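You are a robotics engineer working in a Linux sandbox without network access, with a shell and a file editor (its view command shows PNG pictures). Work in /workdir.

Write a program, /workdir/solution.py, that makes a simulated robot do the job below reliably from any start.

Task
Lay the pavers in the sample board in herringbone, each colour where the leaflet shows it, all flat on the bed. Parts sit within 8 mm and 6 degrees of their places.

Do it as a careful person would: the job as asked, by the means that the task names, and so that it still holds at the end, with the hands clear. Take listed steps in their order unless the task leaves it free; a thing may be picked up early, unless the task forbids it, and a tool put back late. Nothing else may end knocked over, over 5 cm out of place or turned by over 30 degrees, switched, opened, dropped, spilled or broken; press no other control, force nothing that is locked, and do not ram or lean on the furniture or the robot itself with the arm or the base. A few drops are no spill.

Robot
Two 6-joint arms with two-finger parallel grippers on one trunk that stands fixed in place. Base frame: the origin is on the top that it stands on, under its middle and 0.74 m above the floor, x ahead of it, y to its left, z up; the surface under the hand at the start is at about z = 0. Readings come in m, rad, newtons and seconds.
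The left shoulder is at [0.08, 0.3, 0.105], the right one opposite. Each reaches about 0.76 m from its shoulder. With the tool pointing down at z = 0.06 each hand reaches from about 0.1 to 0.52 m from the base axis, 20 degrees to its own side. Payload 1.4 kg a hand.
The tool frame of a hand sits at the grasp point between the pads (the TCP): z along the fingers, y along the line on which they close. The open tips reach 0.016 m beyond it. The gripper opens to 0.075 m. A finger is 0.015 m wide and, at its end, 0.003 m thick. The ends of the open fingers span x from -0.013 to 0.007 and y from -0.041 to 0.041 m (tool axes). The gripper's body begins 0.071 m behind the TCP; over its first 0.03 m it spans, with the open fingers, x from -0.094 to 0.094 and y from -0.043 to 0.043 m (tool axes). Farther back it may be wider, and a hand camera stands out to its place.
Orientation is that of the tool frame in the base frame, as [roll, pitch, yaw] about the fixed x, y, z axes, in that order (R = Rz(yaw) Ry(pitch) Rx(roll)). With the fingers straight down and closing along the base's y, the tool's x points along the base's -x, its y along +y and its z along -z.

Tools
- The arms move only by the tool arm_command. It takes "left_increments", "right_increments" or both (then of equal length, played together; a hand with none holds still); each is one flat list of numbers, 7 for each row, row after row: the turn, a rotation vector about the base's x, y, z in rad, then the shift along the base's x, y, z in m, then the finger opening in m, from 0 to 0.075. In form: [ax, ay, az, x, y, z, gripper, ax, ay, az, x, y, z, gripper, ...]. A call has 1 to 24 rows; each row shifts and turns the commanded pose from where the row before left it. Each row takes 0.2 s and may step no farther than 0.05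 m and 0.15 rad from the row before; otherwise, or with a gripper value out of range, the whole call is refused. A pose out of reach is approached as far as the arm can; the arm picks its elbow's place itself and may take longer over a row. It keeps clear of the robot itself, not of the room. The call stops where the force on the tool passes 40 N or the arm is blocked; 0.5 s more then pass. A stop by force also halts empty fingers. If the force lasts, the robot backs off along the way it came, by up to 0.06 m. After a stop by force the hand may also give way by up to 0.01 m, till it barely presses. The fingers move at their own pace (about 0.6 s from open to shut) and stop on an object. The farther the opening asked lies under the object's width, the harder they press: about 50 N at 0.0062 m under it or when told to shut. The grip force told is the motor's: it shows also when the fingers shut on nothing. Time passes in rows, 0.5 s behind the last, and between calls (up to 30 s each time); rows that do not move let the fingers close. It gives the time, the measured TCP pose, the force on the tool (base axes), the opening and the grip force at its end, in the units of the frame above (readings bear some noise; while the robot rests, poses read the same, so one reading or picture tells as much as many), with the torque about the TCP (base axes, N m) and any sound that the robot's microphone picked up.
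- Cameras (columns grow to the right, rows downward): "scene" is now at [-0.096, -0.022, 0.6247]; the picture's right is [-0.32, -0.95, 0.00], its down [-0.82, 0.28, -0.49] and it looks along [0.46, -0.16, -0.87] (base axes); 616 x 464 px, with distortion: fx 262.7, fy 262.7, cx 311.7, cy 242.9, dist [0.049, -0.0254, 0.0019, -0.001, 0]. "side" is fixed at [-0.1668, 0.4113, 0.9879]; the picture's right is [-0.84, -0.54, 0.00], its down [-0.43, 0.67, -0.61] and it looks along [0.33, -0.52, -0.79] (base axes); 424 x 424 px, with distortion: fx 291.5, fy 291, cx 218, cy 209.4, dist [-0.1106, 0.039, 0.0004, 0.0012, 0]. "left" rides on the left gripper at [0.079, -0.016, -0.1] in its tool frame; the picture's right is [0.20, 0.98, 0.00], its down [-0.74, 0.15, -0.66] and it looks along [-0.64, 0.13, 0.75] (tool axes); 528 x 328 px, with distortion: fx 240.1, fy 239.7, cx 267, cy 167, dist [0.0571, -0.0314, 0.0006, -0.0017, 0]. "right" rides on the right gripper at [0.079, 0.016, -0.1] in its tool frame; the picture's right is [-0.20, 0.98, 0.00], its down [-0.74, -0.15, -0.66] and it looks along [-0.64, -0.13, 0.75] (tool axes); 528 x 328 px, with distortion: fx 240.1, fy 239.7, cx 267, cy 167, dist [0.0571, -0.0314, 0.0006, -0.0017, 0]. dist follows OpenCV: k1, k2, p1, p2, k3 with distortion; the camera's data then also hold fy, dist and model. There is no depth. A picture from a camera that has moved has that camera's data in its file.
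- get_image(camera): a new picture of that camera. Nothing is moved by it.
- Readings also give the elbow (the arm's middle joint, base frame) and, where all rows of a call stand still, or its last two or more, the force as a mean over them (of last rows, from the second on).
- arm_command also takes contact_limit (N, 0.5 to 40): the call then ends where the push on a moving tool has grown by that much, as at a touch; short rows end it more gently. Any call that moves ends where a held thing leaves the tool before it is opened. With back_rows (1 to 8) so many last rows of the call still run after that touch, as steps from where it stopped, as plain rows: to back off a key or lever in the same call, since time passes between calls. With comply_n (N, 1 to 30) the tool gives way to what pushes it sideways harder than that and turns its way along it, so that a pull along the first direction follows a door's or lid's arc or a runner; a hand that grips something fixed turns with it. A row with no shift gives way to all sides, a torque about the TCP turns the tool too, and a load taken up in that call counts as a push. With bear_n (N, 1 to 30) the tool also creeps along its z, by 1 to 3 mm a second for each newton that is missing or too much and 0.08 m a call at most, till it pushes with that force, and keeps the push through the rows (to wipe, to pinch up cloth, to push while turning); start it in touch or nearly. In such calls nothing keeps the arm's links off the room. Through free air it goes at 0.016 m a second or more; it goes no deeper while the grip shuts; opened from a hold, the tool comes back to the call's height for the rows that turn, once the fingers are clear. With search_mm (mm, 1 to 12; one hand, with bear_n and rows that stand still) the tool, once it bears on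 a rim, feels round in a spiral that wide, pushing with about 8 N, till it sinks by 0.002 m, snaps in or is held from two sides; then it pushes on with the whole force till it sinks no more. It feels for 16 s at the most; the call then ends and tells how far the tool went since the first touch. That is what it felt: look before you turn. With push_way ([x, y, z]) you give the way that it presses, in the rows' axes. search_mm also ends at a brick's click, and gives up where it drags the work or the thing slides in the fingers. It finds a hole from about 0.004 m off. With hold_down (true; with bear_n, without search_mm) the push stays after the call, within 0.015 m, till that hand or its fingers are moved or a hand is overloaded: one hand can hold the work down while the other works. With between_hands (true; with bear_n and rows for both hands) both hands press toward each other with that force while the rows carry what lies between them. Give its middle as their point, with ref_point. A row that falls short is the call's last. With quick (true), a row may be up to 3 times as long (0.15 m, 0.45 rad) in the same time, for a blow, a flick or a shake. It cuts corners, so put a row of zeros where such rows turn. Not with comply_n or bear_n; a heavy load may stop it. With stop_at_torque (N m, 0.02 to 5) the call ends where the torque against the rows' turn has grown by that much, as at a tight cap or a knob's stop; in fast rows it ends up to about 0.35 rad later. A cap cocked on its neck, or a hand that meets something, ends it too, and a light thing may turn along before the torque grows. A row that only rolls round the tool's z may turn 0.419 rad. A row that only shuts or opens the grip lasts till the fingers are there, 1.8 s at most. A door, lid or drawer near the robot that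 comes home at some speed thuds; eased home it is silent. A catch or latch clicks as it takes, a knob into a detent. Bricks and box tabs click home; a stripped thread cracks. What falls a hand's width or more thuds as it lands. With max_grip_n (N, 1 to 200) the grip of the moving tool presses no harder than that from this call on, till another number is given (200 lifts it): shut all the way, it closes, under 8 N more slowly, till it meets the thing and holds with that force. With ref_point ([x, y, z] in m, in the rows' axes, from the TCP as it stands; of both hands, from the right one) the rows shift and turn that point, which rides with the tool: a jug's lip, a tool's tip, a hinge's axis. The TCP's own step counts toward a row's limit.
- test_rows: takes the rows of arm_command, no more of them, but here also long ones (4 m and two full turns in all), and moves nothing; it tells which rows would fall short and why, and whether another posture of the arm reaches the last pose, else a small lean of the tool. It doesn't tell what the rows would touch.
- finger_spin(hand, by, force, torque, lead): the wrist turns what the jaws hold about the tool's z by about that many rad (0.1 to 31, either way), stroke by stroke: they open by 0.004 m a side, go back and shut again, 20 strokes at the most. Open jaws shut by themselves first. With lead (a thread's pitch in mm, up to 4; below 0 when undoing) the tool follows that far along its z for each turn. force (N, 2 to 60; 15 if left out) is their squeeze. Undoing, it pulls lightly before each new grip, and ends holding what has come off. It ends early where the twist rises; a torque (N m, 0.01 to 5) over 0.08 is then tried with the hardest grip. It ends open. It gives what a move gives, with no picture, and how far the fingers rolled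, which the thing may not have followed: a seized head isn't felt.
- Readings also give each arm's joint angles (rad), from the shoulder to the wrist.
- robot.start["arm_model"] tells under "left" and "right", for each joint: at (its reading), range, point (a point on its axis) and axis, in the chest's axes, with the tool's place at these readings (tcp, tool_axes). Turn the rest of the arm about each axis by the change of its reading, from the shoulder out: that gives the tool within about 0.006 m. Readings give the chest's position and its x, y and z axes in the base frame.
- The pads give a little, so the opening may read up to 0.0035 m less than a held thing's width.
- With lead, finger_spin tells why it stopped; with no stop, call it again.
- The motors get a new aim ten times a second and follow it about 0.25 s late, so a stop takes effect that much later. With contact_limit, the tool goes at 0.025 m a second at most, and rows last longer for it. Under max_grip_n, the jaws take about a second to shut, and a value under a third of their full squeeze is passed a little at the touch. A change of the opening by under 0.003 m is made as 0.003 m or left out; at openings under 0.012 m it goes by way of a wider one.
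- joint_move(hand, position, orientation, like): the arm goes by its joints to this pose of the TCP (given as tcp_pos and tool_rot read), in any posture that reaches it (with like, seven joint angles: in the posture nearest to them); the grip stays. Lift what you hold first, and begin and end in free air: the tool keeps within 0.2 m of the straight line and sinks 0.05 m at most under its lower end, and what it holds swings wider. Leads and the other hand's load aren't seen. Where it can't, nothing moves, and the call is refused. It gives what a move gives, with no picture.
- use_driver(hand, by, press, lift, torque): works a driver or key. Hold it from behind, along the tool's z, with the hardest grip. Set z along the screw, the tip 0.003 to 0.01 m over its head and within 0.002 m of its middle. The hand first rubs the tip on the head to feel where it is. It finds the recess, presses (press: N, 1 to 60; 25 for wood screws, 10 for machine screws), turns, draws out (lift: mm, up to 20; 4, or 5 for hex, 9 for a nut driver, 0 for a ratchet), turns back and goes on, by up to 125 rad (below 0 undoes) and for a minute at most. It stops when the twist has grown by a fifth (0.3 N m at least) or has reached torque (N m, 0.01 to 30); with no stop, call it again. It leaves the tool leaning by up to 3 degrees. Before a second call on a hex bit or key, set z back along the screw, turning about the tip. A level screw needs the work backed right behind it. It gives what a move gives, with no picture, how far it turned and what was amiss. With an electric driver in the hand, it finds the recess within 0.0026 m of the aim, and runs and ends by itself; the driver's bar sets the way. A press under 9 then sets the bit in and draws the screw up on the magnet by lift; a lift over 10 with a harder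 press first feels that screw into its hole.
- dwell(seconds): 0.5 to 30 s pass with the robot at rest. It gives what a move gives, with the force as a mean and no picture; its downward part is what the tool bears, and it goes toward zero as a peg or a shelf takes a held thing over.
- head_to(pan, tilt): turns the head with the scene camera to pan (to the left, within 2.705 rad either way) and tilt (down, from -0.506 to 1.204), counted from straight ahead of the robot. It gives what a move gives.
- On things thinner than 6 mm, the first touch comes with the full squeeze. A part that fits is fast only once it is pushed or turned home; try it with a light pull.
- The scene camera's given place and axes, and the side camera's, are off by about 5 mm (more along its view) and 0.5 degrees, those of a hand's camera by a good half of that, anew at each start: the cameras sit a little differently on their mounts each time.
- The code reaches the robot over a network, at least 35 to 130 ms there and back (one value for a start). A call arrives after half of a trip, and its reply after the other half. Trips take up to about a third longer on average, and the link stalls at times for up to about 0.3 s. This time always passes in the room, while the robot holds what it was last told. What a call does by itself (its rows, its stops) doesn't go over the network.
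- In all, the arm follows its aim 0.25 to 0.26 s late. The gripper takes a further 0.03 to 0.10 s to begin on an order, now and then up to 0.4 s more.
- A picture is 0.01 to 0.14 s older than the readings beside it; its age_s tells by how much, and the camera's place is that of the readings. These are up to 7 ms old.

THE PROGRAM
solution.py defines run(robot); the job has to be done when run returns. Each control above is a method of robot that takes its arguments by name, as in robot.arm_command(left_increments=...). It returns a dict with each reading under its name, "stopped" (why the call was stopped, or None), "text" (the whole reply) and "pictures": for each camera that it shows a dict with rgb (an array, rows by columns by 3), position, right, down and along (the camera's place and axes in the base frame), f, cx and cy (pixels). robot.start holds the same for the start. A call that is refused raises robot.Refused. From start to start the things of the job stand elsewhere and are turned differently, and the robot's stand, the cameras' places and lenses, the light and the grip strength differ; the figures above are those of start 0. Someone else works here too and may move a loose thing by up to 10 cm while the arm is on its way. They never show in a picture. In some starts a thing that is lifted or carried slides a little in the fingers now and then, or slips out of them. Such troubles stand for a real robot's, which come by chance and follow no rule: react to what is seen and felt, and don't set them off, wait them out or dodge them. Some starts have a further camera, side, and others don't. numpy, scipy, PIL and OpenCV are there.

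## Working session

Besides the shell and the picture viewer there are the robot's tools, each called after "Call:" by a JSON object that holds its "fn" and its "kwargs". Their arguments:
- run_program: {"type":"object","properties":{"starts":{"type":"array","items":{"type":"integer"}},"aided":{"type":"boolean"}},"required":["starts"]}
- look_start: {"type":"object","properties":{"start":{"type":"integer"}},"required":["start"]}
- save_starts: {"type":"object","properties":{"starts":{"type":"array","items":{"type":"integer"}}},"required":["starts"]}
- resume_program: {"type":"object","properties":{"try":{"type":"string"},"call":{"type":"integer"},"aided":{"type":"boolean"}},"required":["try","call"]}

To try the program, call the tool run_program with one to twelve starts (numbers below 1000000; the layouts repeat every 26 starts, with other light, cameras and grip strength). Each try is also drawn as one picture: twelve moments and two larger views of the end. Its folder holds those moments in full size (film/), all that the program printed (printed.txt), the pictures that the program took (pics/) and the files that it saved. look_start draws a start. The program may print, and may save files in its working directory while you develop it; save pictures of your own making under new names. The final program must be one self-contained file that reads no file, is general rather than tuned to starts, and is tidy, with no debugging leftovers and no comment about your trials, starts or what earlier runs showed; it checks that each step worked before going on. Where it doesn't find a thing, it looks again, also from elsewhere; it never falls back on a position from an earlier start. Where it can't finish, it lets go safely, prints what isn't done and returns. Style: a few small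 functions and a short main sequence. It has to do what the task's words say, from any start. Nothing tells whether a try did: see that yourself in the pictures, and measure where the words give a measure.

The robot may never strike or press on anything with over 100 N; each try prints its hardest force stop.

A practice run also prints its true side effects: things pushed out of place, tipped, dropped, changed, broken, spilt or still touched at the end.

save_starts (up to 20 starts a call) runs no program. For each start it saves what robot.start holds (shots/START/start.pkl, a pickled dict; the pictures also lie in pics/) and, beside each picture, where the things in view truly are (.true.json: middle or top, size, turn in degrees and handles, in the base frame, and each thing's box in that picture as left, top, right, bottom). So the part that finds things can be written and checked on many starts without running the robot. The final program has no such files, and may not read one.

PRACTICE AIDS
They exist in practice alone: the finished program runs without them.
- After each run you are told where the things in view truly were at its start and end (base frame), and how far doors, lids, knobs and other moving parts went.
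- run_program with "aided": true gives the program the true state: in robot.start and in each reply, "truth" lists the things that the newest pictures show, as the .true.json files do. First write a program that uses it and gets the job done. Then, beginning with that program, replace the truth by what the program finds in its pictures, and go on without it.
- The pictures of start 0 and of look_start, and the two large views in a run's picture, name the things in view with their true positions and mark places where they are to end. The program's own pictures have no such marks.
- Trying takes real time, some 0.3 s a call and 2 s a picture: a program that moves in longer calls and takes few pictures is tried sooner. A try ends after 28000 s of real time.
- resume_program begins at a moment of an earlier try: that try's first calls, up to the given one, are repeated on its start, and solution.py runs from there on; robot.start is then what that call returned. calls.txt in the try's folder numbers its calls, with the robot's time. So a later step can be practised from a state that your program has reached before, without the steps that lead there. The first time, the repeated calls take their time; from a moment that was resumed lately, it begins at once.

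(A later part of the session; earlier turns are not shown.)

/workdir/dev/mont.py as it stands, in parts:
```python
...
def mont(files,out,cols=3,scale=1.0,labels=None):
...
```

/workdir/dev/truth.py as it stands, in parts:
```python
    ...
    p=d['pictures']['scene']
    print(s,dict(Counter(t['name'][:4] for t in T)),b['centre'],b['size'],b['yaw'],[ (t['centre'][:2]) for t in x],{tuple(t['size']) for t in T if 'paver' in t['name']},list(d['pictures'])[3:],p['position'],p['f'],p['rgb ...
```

View /tmp/a.png

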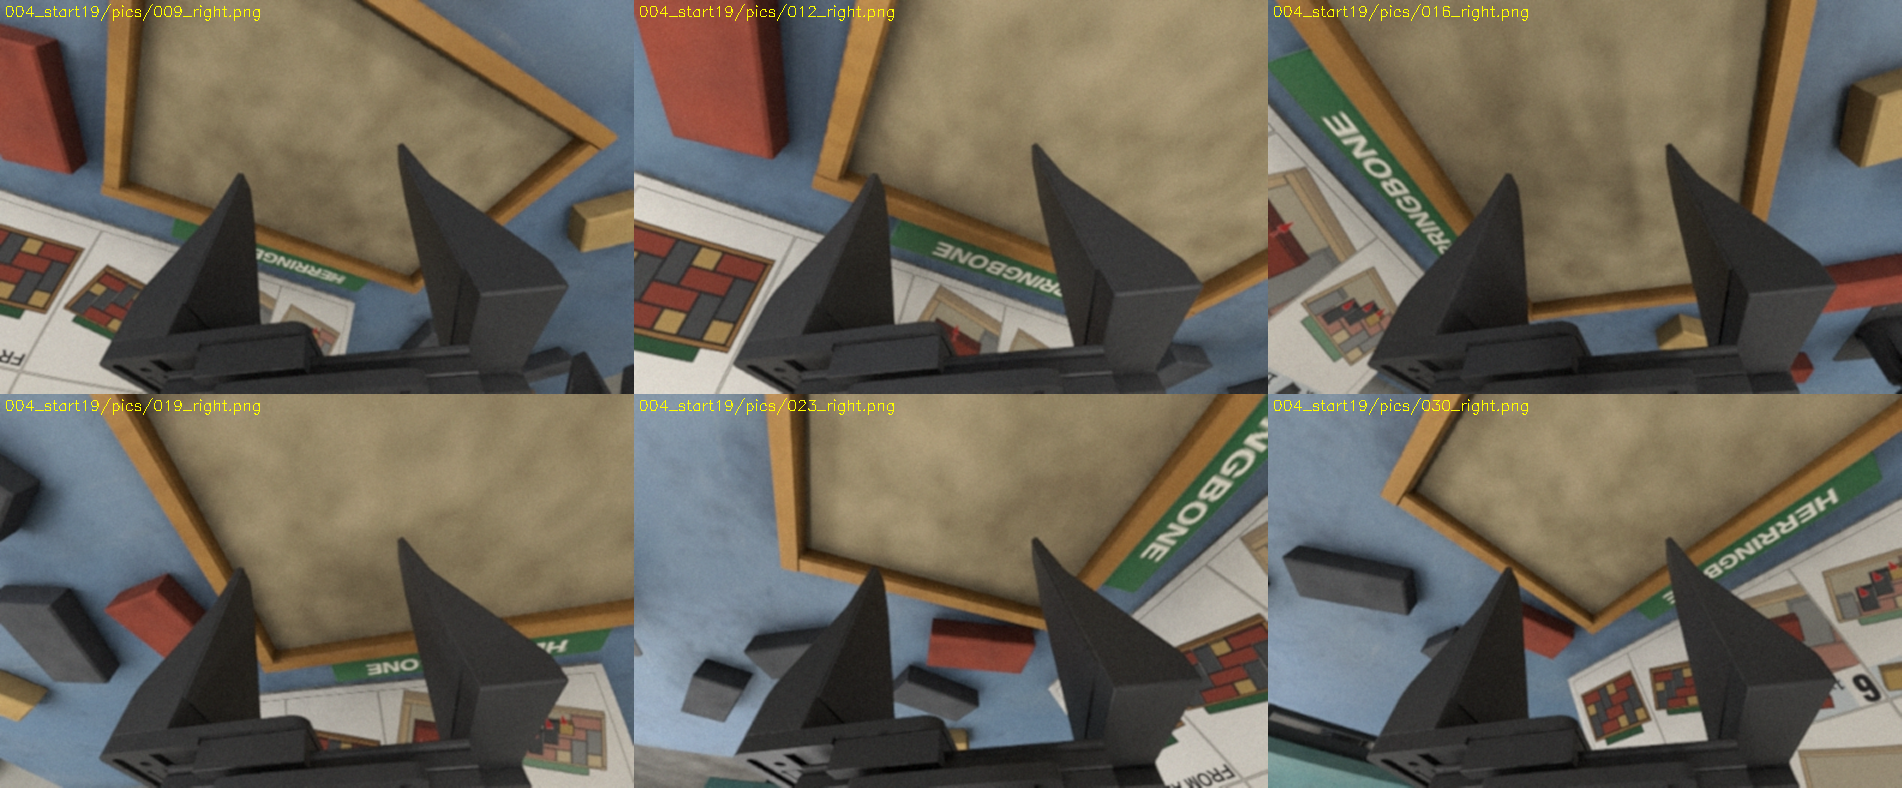

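```bash
cd /workdir; python3 -c "
import cv2
im=cv2.imread('runs/004_start19/pics/012_right.png')
cv2.imwrite('/tmp/d.png',cv2.resize(im,None,fx=3,fy=3,interpolation=cv2.INTER_CUBIC))"
```

```text
(no output)
```

View /tmp/d.png

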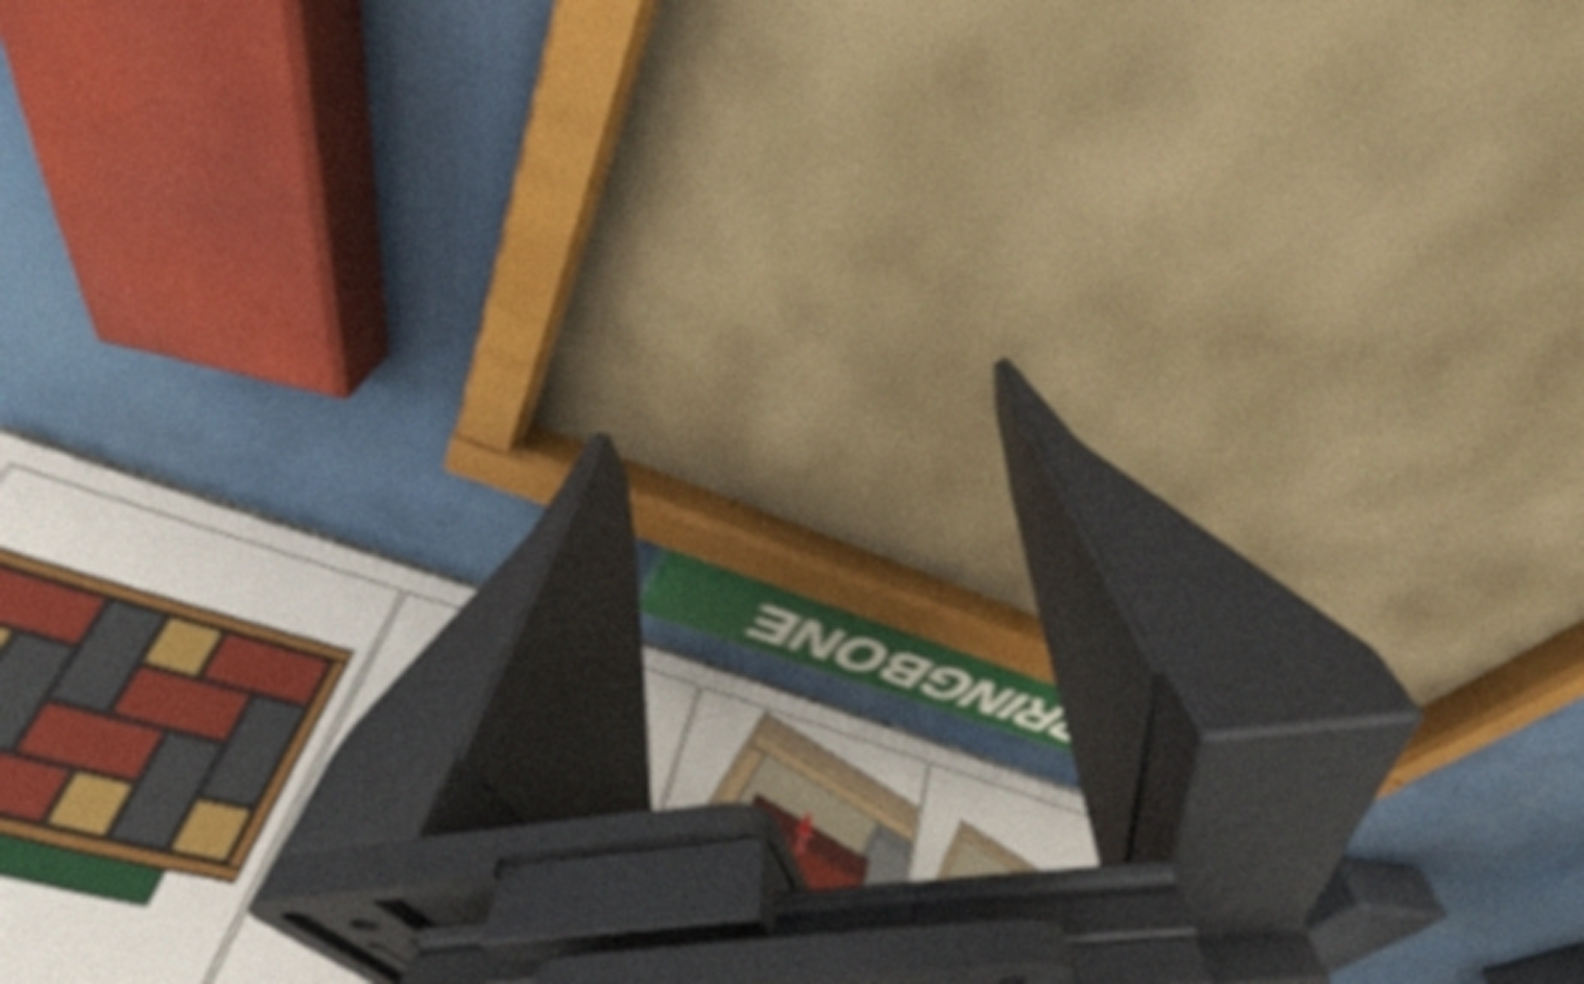

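```bash
cd /workdir; cat > dev/vis.py <<'E'
import numpy as np, cv2
from scipy.spatial.transform import Rotation as Rot
def rotv(v): return cv2.Rodrigues(np.asarray(v,float))[0]
def logv(R): return Rot.from_matrix(R).as_rotvec()
def pose(R=np.eye(3),p=(0,0,0)):
    T=np.eye(4);T[:3,:3]=R;T[:3,3]=p;return T
def twist(x): return pose(rotv(x[3:]),x[:3])
def untwist(T): return np.r_[T[:3,3],logv(T[:3,:3])]
def flat(x,y,z,yaw=0): return pose(rotv([0,0,yaw]),(x,y,z))
def apply(T,P): return np.asarray(P)@T[:3,:3].T+T[:3,3]
inv=np.linalg.inv
PAL={'table':(85,112,145),'wood':(180,130,65),'sand':(160,145,108),'red':(160,70,55),'dark':(75,77,80),'buff':(200,160,90),'green':(40,95,55)}
OPP=np.array([[1/3,1/3,1/3],[1.5,-1.5,0],[.75,.75,-1.5]])   # log rgb -> lightness, two chromas
def feat(rgb): return np.log(np.asarray(rgb,np.float32)+8)@OPP.T.astype(np.float32)
CORN=np.array([[x,y,z] for x in(-1,1) for y in(-1,1) for z in(-1,1)],float)
EDGES=[(i,j) for i in range(8) for j in range(i) if bin(i^j).count('1')==1]
class View:
    def __init__(s,p):
        s.f=np.array([p['f'],p.get('fy',p['f'])]);s.c=np.array([p['cx'],p['cy']])
        K=np.array([[s.f[0],0,s.c[0]],[0,s.f[1],s.c[1]],[0,0,1]])
        h,w=p['rgb'].shape[:2]
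        mx,my=cv2.initUndistortRectifyMap(K,np.array(p.get('dist',np.zeros(5)),float),None,K,(w,h),cv2.CV_32FC1)
        s.rgb=cv2.remap(p['rgb'].astype(np.float32),mx,my,cv2.INTER_CUBIC,borderMode=cv2.BORDER_REPLICATE).clip(0,255)
        s.ok=((mx>1)&(my>1)&(mx<w-2)&(my<h-2)).astype(np.uint8)
        s.T=pose(Rot.from_matrix(np.c_[p['right'],p['down'],p['along']]).as_matrix(),p['position'])
    def px(s,C): return C[...,:2]/np.maximum(C[...,2:],1e-3)*s.f+s.c
    def project(s,P,T=None): return s.px(apply(inv(s.T if T is None else T),P))
    def rays(s,uv): return np.concatenate([(uv-s.c)/s.f,np.ones(uv.shape[:-1]+(1,))],-1)
def sample(img,uv):
    sh=uv.shape[:-1];m=uv.reshape(-1,sh[-1],2).astype(np.float32)
    return cv2.remap(img,m,None,cv2.INTER_LINEAR).reshape(sh+img.shape[2:])
class Body:
    def __init__(s,T,parts,sigma=None): s.T=T;s.parts=parts;s.sigma=sigma
def cast(bodies,cam,rays):
    D=rays@cam[:3,:3].T;o=cam[:3,3]
    best=np.where(D[:,2]<-1e-6,-o[2]/np.minimum(D[:,2],-1e-6),9.);look=np.tile(feat(PAL['table']),(len(D),1))
    for b in bodies:
        Ti=inv(b.T);d=D@Ti[:3,:3].T;oo=apply(Ti,o);d=np.where(abs(d)<1e-9,1e-9,d)
        for c,hs,col in b.parts:
            t1=(np.array(c)-hs-oo)/d;t2=(np.array(c)+hs-oo)/d
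            near=np.minimum(t1,t2);t=near.max(1);hit=(t<np.maximum(t1,t2).min(1))&(t>0)&(t<best)
            best[hit]=t[hit];up=abs(b.T[2,:3])[near[hit].argmax(1)]
            look[hit]=feat(PAL[col])+np.outer(1-up,[-.4,0,0])
    return best,look
def edge_points(view,bodies,cam,use,step=6):
    P=[];Dr=[];own=[];tag=[]
    for k in use:
        b=bodies[k];M=inv(cam)@b.T
        for pi,(c,hs,col) in enumerate(b.parts):
            V=c+CORN*hs;C=apply(M,V)
            for ei,(i,j) in enumerate(EDGES):
                L=np.linalg.norm(V[i]-V[j]);n=int(L*view.f[0]/max(np.linalg.norm(C[i]+C[j])/2,.1)/step)
                if n<1: continue
                t=(np.arange(n)+.5)/n;P.append(V[i]+t[:,None]*(V[j]-V[i]));Dr.append(np.tile((V[j]-V[i])/L,(n,1)));own+= [k]*n;tag+=[(pi,ei)]*n
    P=np.concatenate(P);Dr=np.concatenate(Dr);own=np.array(own);tag=np.array(tag)
    M=np.array([inv(cam)@b.T for b in bodies])[own]
    C=np.einsum('nij,nj->ni',M[:,:3,:3],P)+M[:,:3,3];uv=view.px(C)
    tan=view.px(C+1e-3*np.einsum('nij,nj->ni',M[:,:3,:3],Dr))-uv;tan/=np.linalg.norm(tan,axis=1,keepdims=True)+1e-12
    ok=(C[:,2]>.03)&(sample(cv2.erode(view.ok,np.ones((7,7)),borderValue=0),uv[None])[0]>0)
    P,own,tag,C,uv,tan=[a[ok] for a in(P,own,tag,C,uv,tan)]
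    if not len(P): return None
    nrm=tan[:,::-1]*[1,-1]
    dep,look=cast(bodies,cam,view.rays(np.concatenate([uv,uv+1.5*nrm,uv-1.5*nrm])));n=len(P)
    jump=look[n:2*n]-look[2*n:]
    ok=(dep[:n]>C[:,2]-.0007)&(np.linalg.norm(jump,axis=1)>.12)
    return [a[ok] for a in(P,own,tag,uv,nrm,jump)]
def candidates(view,uv,nrm,jump,reach):
    t=np.arange(-reach-2,reach+2.01,.5);tan=nrm[:,::-1]*[-1,1]
    line=uv[:,None]+t[None,:,None]*nrm[:,None]
    prof=sum(sample(view.rgb,line+u*tan[:,None]) for u in(-2,-1,0,1,2))/5
    valid=sample(view.ok,line)>0
    F=feat(prof);step=F[:,8:]-F[:,:-8]          # over +-2 px
    g=np.linalg.norm(prof[:,6:-2]-prof[:,2:-6],axis=2)   # over +-1 px
    size=np.linalg.norm(jump,axis=1)[:,None]
    along=np.einsum('ntc,nc->nt',step,jump)/size
    cos=along/(np.linalg.norm(step,axis=2)+1e-6)
    score=np.clip(along/(.6*size),0,1)*np.clip(cos,0,1)**2*(valid[:,8:]&valid[:,:-8])
    a,b,c=g[:,:-2],g[:,1:-1],g[:,2:]
    peak=(b>=a)&(b>c)
    off=t[5:-5]+.25*(a-c)/np.minimum(a-2*b+c,-1e-6)*peak
    score=score[:,1:-1]*peak
    k=np.argsort(-score,axis=1)[:,:4]
    return np.take_along_axis(off,k,1),np.take_along_axis(score,k,1)
def skew_rows(g,P): return np.concatenate([g,np.cross(P,g)],1)
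def fit(view,bodies,cam,cam_sigma,use,reaches=(12,5,3),pivot=np.eye(4),dbg=None):
    free=[k for k in use if bodies[k].sigma is not None];T0={k:bodies[k].T for k in free};tool0=cam@pivot;tool=tool0
    W=1/np.concatenate([cam_sigma]+[bodies[k].sigma for k in free])**2
    for reach in reaches:
        e=edge_points(view,bodies,tool@inv(pivot),use)
        if e is None or len(e[0])<3: return tool@inv(pivot),None
        P,own,tag,uv,nrm,jump=e
        off,score=candidates(view,uv,nrm,jump,reach)
        for sig in np.geomspace(reach/2,max(.6,reach/6),6):
            B=np.array([b.T for b in bodies])[own];M=inv(tool)@B
            Q=np.einsum('nij,nj->ni',M[:,:3,:3],P)+M[:,:3,3];C=apply(pivot,Q)
            d=np.sum((view.px(C)-uv)*nrm,1)
            r=off-d[:,None];w=score*np.exp(-.5*(r/sig)**2);w/=w.sum(1,keepdims=True)+.08
            wt=w.sum(1);res=(w*r).sum(1)/(wt+1e-9)
            nf=nrm*view.f/C[:,2:];g=np.c_[nf,-np.sum(nf*C[:,:2],1)/C[:,2]]@pivot[:3,:3]
            J=np.zeros((len(P),len(W)));J[:,:6]=-skew_rows(g,Q)
            gb=np.einsum('ni,nij->nj',g,M[:,:3,:3])
            for n,k in enumerate(free): J[own==k,6*n+6:6*n+12]=skew_rows(gb,P)[own==k]
            x=np.concatenate([untwist(inv(tool0)@tool)]+[untwist(inv(T0[k])@bodies[k].T) for k in free])
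            A=J.T*(wt/(sig*1.5)**2);H=A@J+np.diag(W)
            dx=np.linalg.solve(H,A@res-W*x)
            tool=tool@twist(dx[:6])
            for n,k in enumerate(free): bodies[k].T=bodies[k].T@twist(dx[6*n+6:6*n+12])
    return tool@inv(pivot),dict(cov=inv(H),wt=wt,res=res,own=own,tag=tag,uv=uv+(d+res)[:,None]*nrm,pred=uv+d[:,None]*nrm,P=P,nrm=nrm)
def draw(view,info,scale=2):
    im=cv2.resize(view.rgb.astype(np.uint8)[...,::-1],None,fx=scale,fy=scale,interpolation=cv2.INTER_CUBIC)
    for i in (info if isinstance(info,list) else [info]):
      if i is None: continue
      for p,w in zip(i['pred'],i['wt']): cv2.circle(im,tuple(np.round(((p+.5)*scale-.5)*4).astype(int)),5,(0,255,0) if w>.5 else (255,0,255),-1,cv2.LINE_AA,2)
    return im
def board_parts(a=.169,b=.117,w=.012,H=.026,hb=.012):
    A=np.array
    return [(A([0,s*(b-w/2),H/2]),A([a,w/2,H/2]),'wood') for s in(1,-1)]+[(A([s*(a-w/2),0,H/2]),A([w/2,b-w,H/2]),'wood') for s in(1,-1)]+[(A([0,0,hb/2]),A([a-w,b-w,hb/2]),'sand')]
LABEL=(np.array([0,.1335,.006]),np.array([.1,.0165,.006]),'green')
E
cat > dev/t1.py <<'E'
import sys,pickle;sys.path.insert(0,'dev')
from vis import *;from mont import mont
np.set_printoptions(precision=2,suppress=True,linewidth=160)
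L=pickle.load(open('runs/004_start19/log.pkl','rb'))
B=flat(.386,-.017,0,np.radians(-89))@flat(0,-.0165,0)
ims=[]
for n,k,o in L[5:]:
    if n=='arm_command': last=o
    if n=='get_image':
        v=View(o['pictures']['right'])
        tool=pose(Rot.from_euler('xyz',last['right_tool_rot']).as_matrix(),last['right_tcp_pos'])
        piv=inv(v.T)@tool
        v.ok[(cv2.dilate((v.rgb.max(2)<70).astype(np.uint8),np.ones((3,3)))>0)&(np.mgrid[:328,:528][0]>115)]=0
        bodies=[Body(B,board_parts()+[LABEL])]
        cam,info=fit(v,bodies,v.T,np.array([.01]*3+[.06]*3),[0],(30,20,12,5,3),piv)
        e=untwist(inv(tool)@cam@piv);print(e[:3]*1e3,np.degrees(e[3:]),info['wt'].mean(),np.sqrt(np.diag(info['cov']))[:3]*1e3,np.sqrt(np.average(info['res']**2,weights=info['wt'])))
        ims.append(draw(v,info))
mont(ims[:6],'/tmp/a.png',2,.9)
E
python3 dev/t1.py
```

```text
[ 1.2  -3.29 -1.91] [0.12 1.06 0.83] 0.637346159980752 [0.33 0.47 0.28] 0.5423010715167127
[-0.83 -2.85 -2.34] [-0.97  2.18  0.94] 0.6218934544279312 [0.58 0.7  0.89] 0.7051556026714091
[ -5.24 -15.74  -0.9 ] [-6.72  2.6   0.61] 0.6024549879273814 [0.4  0.67 0.13] 0.7033903576306567
[-12.63   1.58   0.22] [2.6  4.   2.44] 0.6543234752403808 [0.83 1.23 1.3 ] 0.6844636700254487
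[-1.08  1.98 -1.69] [1.34 0.29 0.77] 0.6681217748474894 [0.59 0.76 0.24] 0.46644680196791516
[-0.71 20.44  1.72] [ 7.97 -0.4   0.62] 0.6674042962118043 [0.56 0.42 0.14] 0.5530806110674433
[-17.74  32.13  -4.19] [8.55 6.15 3.21] 0.6746993677007728 [0.65 1.24 0.49] 0.5567742101128246
```

View /tmp/a.png

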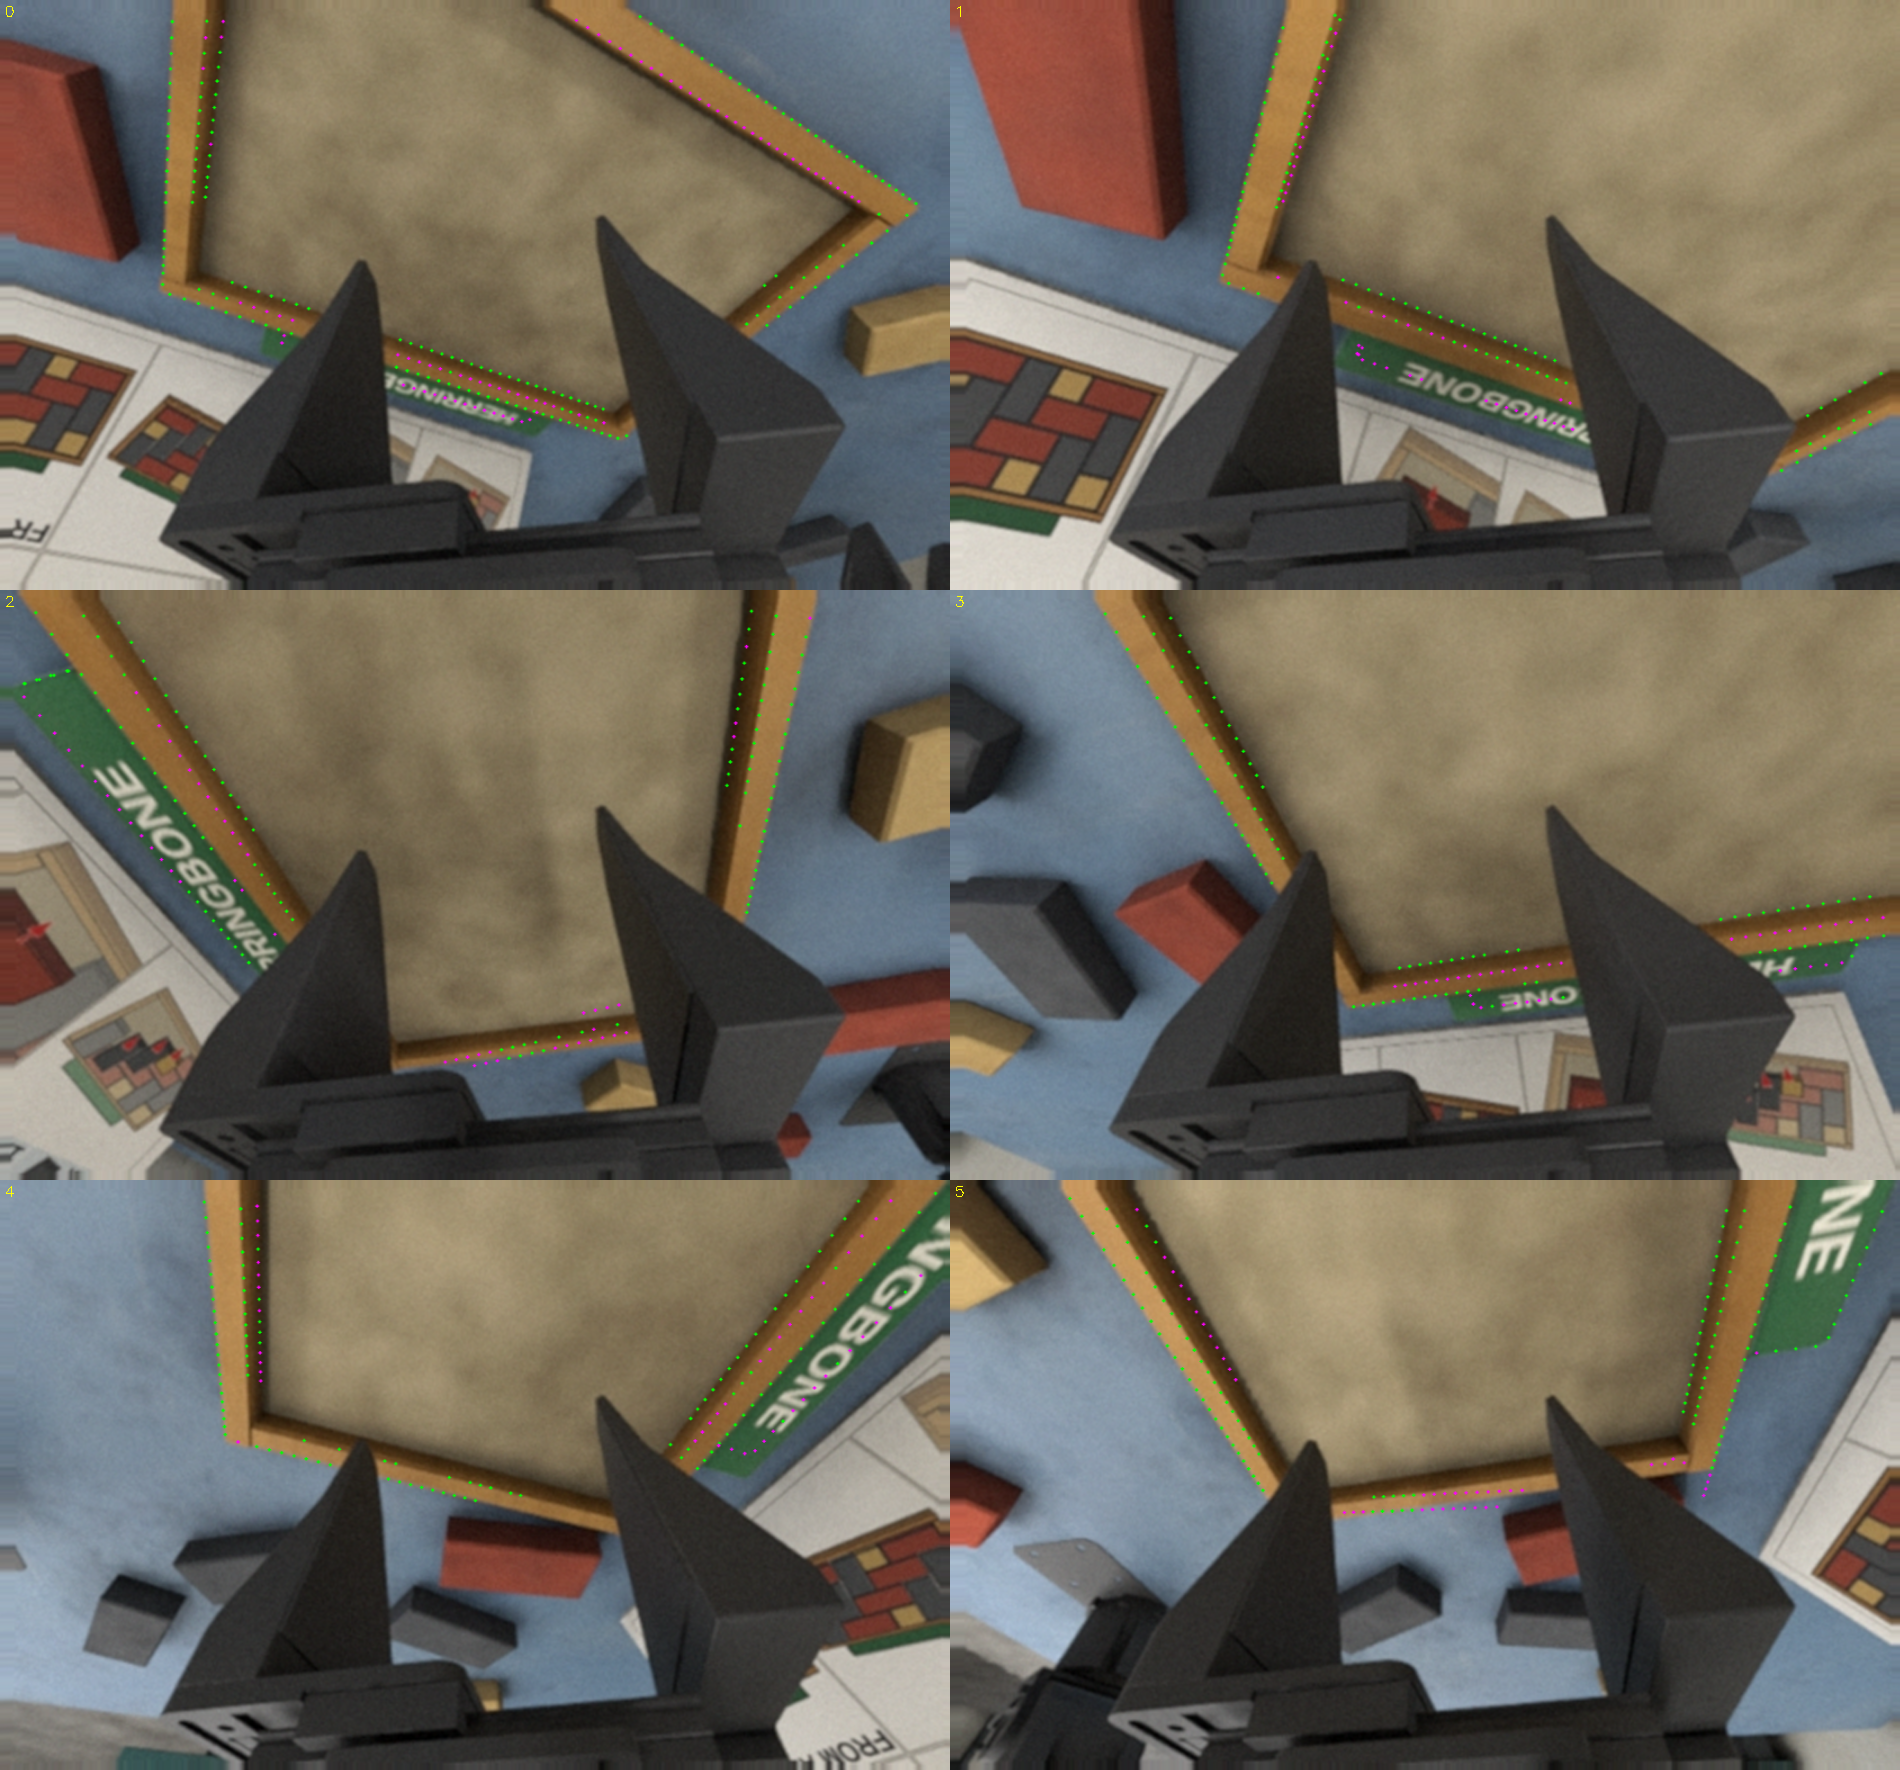

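```bash
cd /workdir; cat > dev/t2.py <<'E'
import sys,pickle;sys.path.insert(0,'dev')
from vis import *;from mont import mont;from truth import *
from scipy.optimize import least_squares
np.set_printoptions(precision=2,suppress=True,linewidth=160)
L=pickle.load(open('runs/004_start19/log.pkl','rb'))
B=flat(.386,-.017,0,np.radians(-89))@flat(0,-.0165,0)
V=[]
for n,k,o in L[5:]:
    if n=='arm_command': last=o
    if n=='get_image':
        v=View(o['pictures']['right'])
        tool=pose(Rot.from_euler('xyz',last['right_tool_rot']).as_matrix(),last['right_tcp_pos'])
        v.piv=inv(v.T)@tool;v.tool=tool
        m=np.zeros_like(v.ok)
        cv2.fillPoly(m,[np.array([[198,138],[208,140],[224,262],[262,265],[270,290],[360,286],[326,130],[332,114],[365,143],[465,215],[480,240],[450,328],[75,328],[78,298],[110,243]])],1)
        v.ok[m>0]=0
        V.append(v)
def parts(g): return board_parts(*g[:5])+[(np.array([0,g[1]+g[6]/2,g[7]/2]),np.array([g[5],g[6]/2,g[7]/2]),'green')]
g=np.array([.169,.117,.012,.026,.012,.1,.033,.02])
rng=np.random.default_rng(0)
cams=[v.T for v in V]
for it in range(4):
    infos=[]
    for i,v in enumerate(V):
        best=None
        for r in range(8 if it<2 else 1):
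            c0=cams[i]@v.piv@twist(rng.normal(size=6)*([.003]*3+[.015]*3)*(r>0))@inv(v.piv)
            cam,info=fit(v,[Body(B,parts(g))],c0,np.array([.01]*3+[.04]*3),[0],(12,8,5,3) if it<2 else (5,3),v.piv)
            if best is None or info['wt'].sum()>best[1]['wt'].sum(): best=cam,info
        cams[i]=best[0];infos.append(best[1])
    # bundle
    def ts(P,tag,g):
        out=[]
        for p,(pi,ei) in zip(P,tag):
            c,hs,_=parts(g)[pi];out.append((p-c)/hs)
        return np.array(out)
    U=[ts(i['P'],i['tag'],g) for i in infos]
    def resid(x):
        gg=x[:8]*1e-3;pp=parts(gg);Cc=np.array([p[0] for p in pp]);Hs=np.array([p[1] for p in pp]);R=[]
        for i,(v,inf) in enumerate(zip(V,infos)):
            P=Cc[inf['tag'][:,0]]+U[i]*Hs[inf['tag'][:,0]]
            uv=v.project(apply(B,P),cams[i]@twist(x[8+6*i:14+6*i]*1e-3))
            R.append(np.sum((uv-inf['uv'])*inf['nrm'],1)*np.sqrt(inf['wt']))
        R.append([(x[0]-169)*100,(x[3]-26)*.3]);R.append((x[:8]-g*1e3)*.02);R.append(x[8:]*.02)
        return np.concatenate(R)
    s=least_squares(resid,np.r_[g*1e3,np.zeros(6*len(V))],loss='soft_l1',f_scale=.5)
    g=s.x[:8]*1e-3;print(g*1e3,s.cost)
    cams=[c@twist(s.x[8+6*i:14+6*i]*1e-3) for i,c in enumerate(cams)]
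for v,cam,info in zip(V,cams,infos):
    e=untwist(inv(v.tool)@cam@v.piv);print(e[:3]*1e3,np.degrees(e[3:]),info['wt'].mean(),np.sqrt(np.diag(info['cov']))[:3]*1e3,np.sqrt(np.average(info['res']**2,weights=info['wt'])))
mont([draw(v,i) for v,i in zip(V,infos)][:6],'/tmp/a.png',2,.9)
E
time python3 dev/t2.py
```

```text
[169.   116.75  11.74  25.37  10.18 100.71  34.82  18.96] 69.57620398699574
[169.   117.06  11.67  26.    10.52 100.84  34.79  20.08] 50.22334769584726
[169.   117.35  11.66  26.09  10.53 100.83  34.24  20.89] 48.3312987534985
[169.   117.47  11.68  26.15  10.58 101.01  34.25  20.97] 49.05303021352183
[ 1.2  -2.58 -2.32] [0.22 1.18 0.85] 0.6922976931611035 [0.3  0.44 0.25] 0.38548215165872346
[ 1.9  -1.13 -1.36] [0.11 0.7  0.54] 0.6777541886842481 [0.51 0.6  0.77] 0.38229363725012105
[ 7.56 -1.2  -1.51] [-0.48  1.17  1.04] 0.7640877690425312 [0.51 0.4  0.15] 0.3185756267133495
[-4.89  0.09 -0.84] [1.63 2.17 1.37] 0.744491896948654 [0.64 1.02 1.16] 0.3811294057212126
[-0.06  0.15 -2.11] [ 0.68 -0.06  0.59] 0.7688912880888412 [0.5  0.55 0.19] 0.23781995353679392
[-2.83  1.79 -1.96] [ 0.64 -0.42  0.92] 0.7729812991661 [0.53 0.44 0.14] 0.2791126213130388
[-1.45 -1.69 -2.97] [0.75 0.07 1.03] 0.7297327821784864 [0.42 1.06 0.31] 0.3019926082016566
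real	0m3.910s
user	0m4.651s
sys	0m0.157s
```

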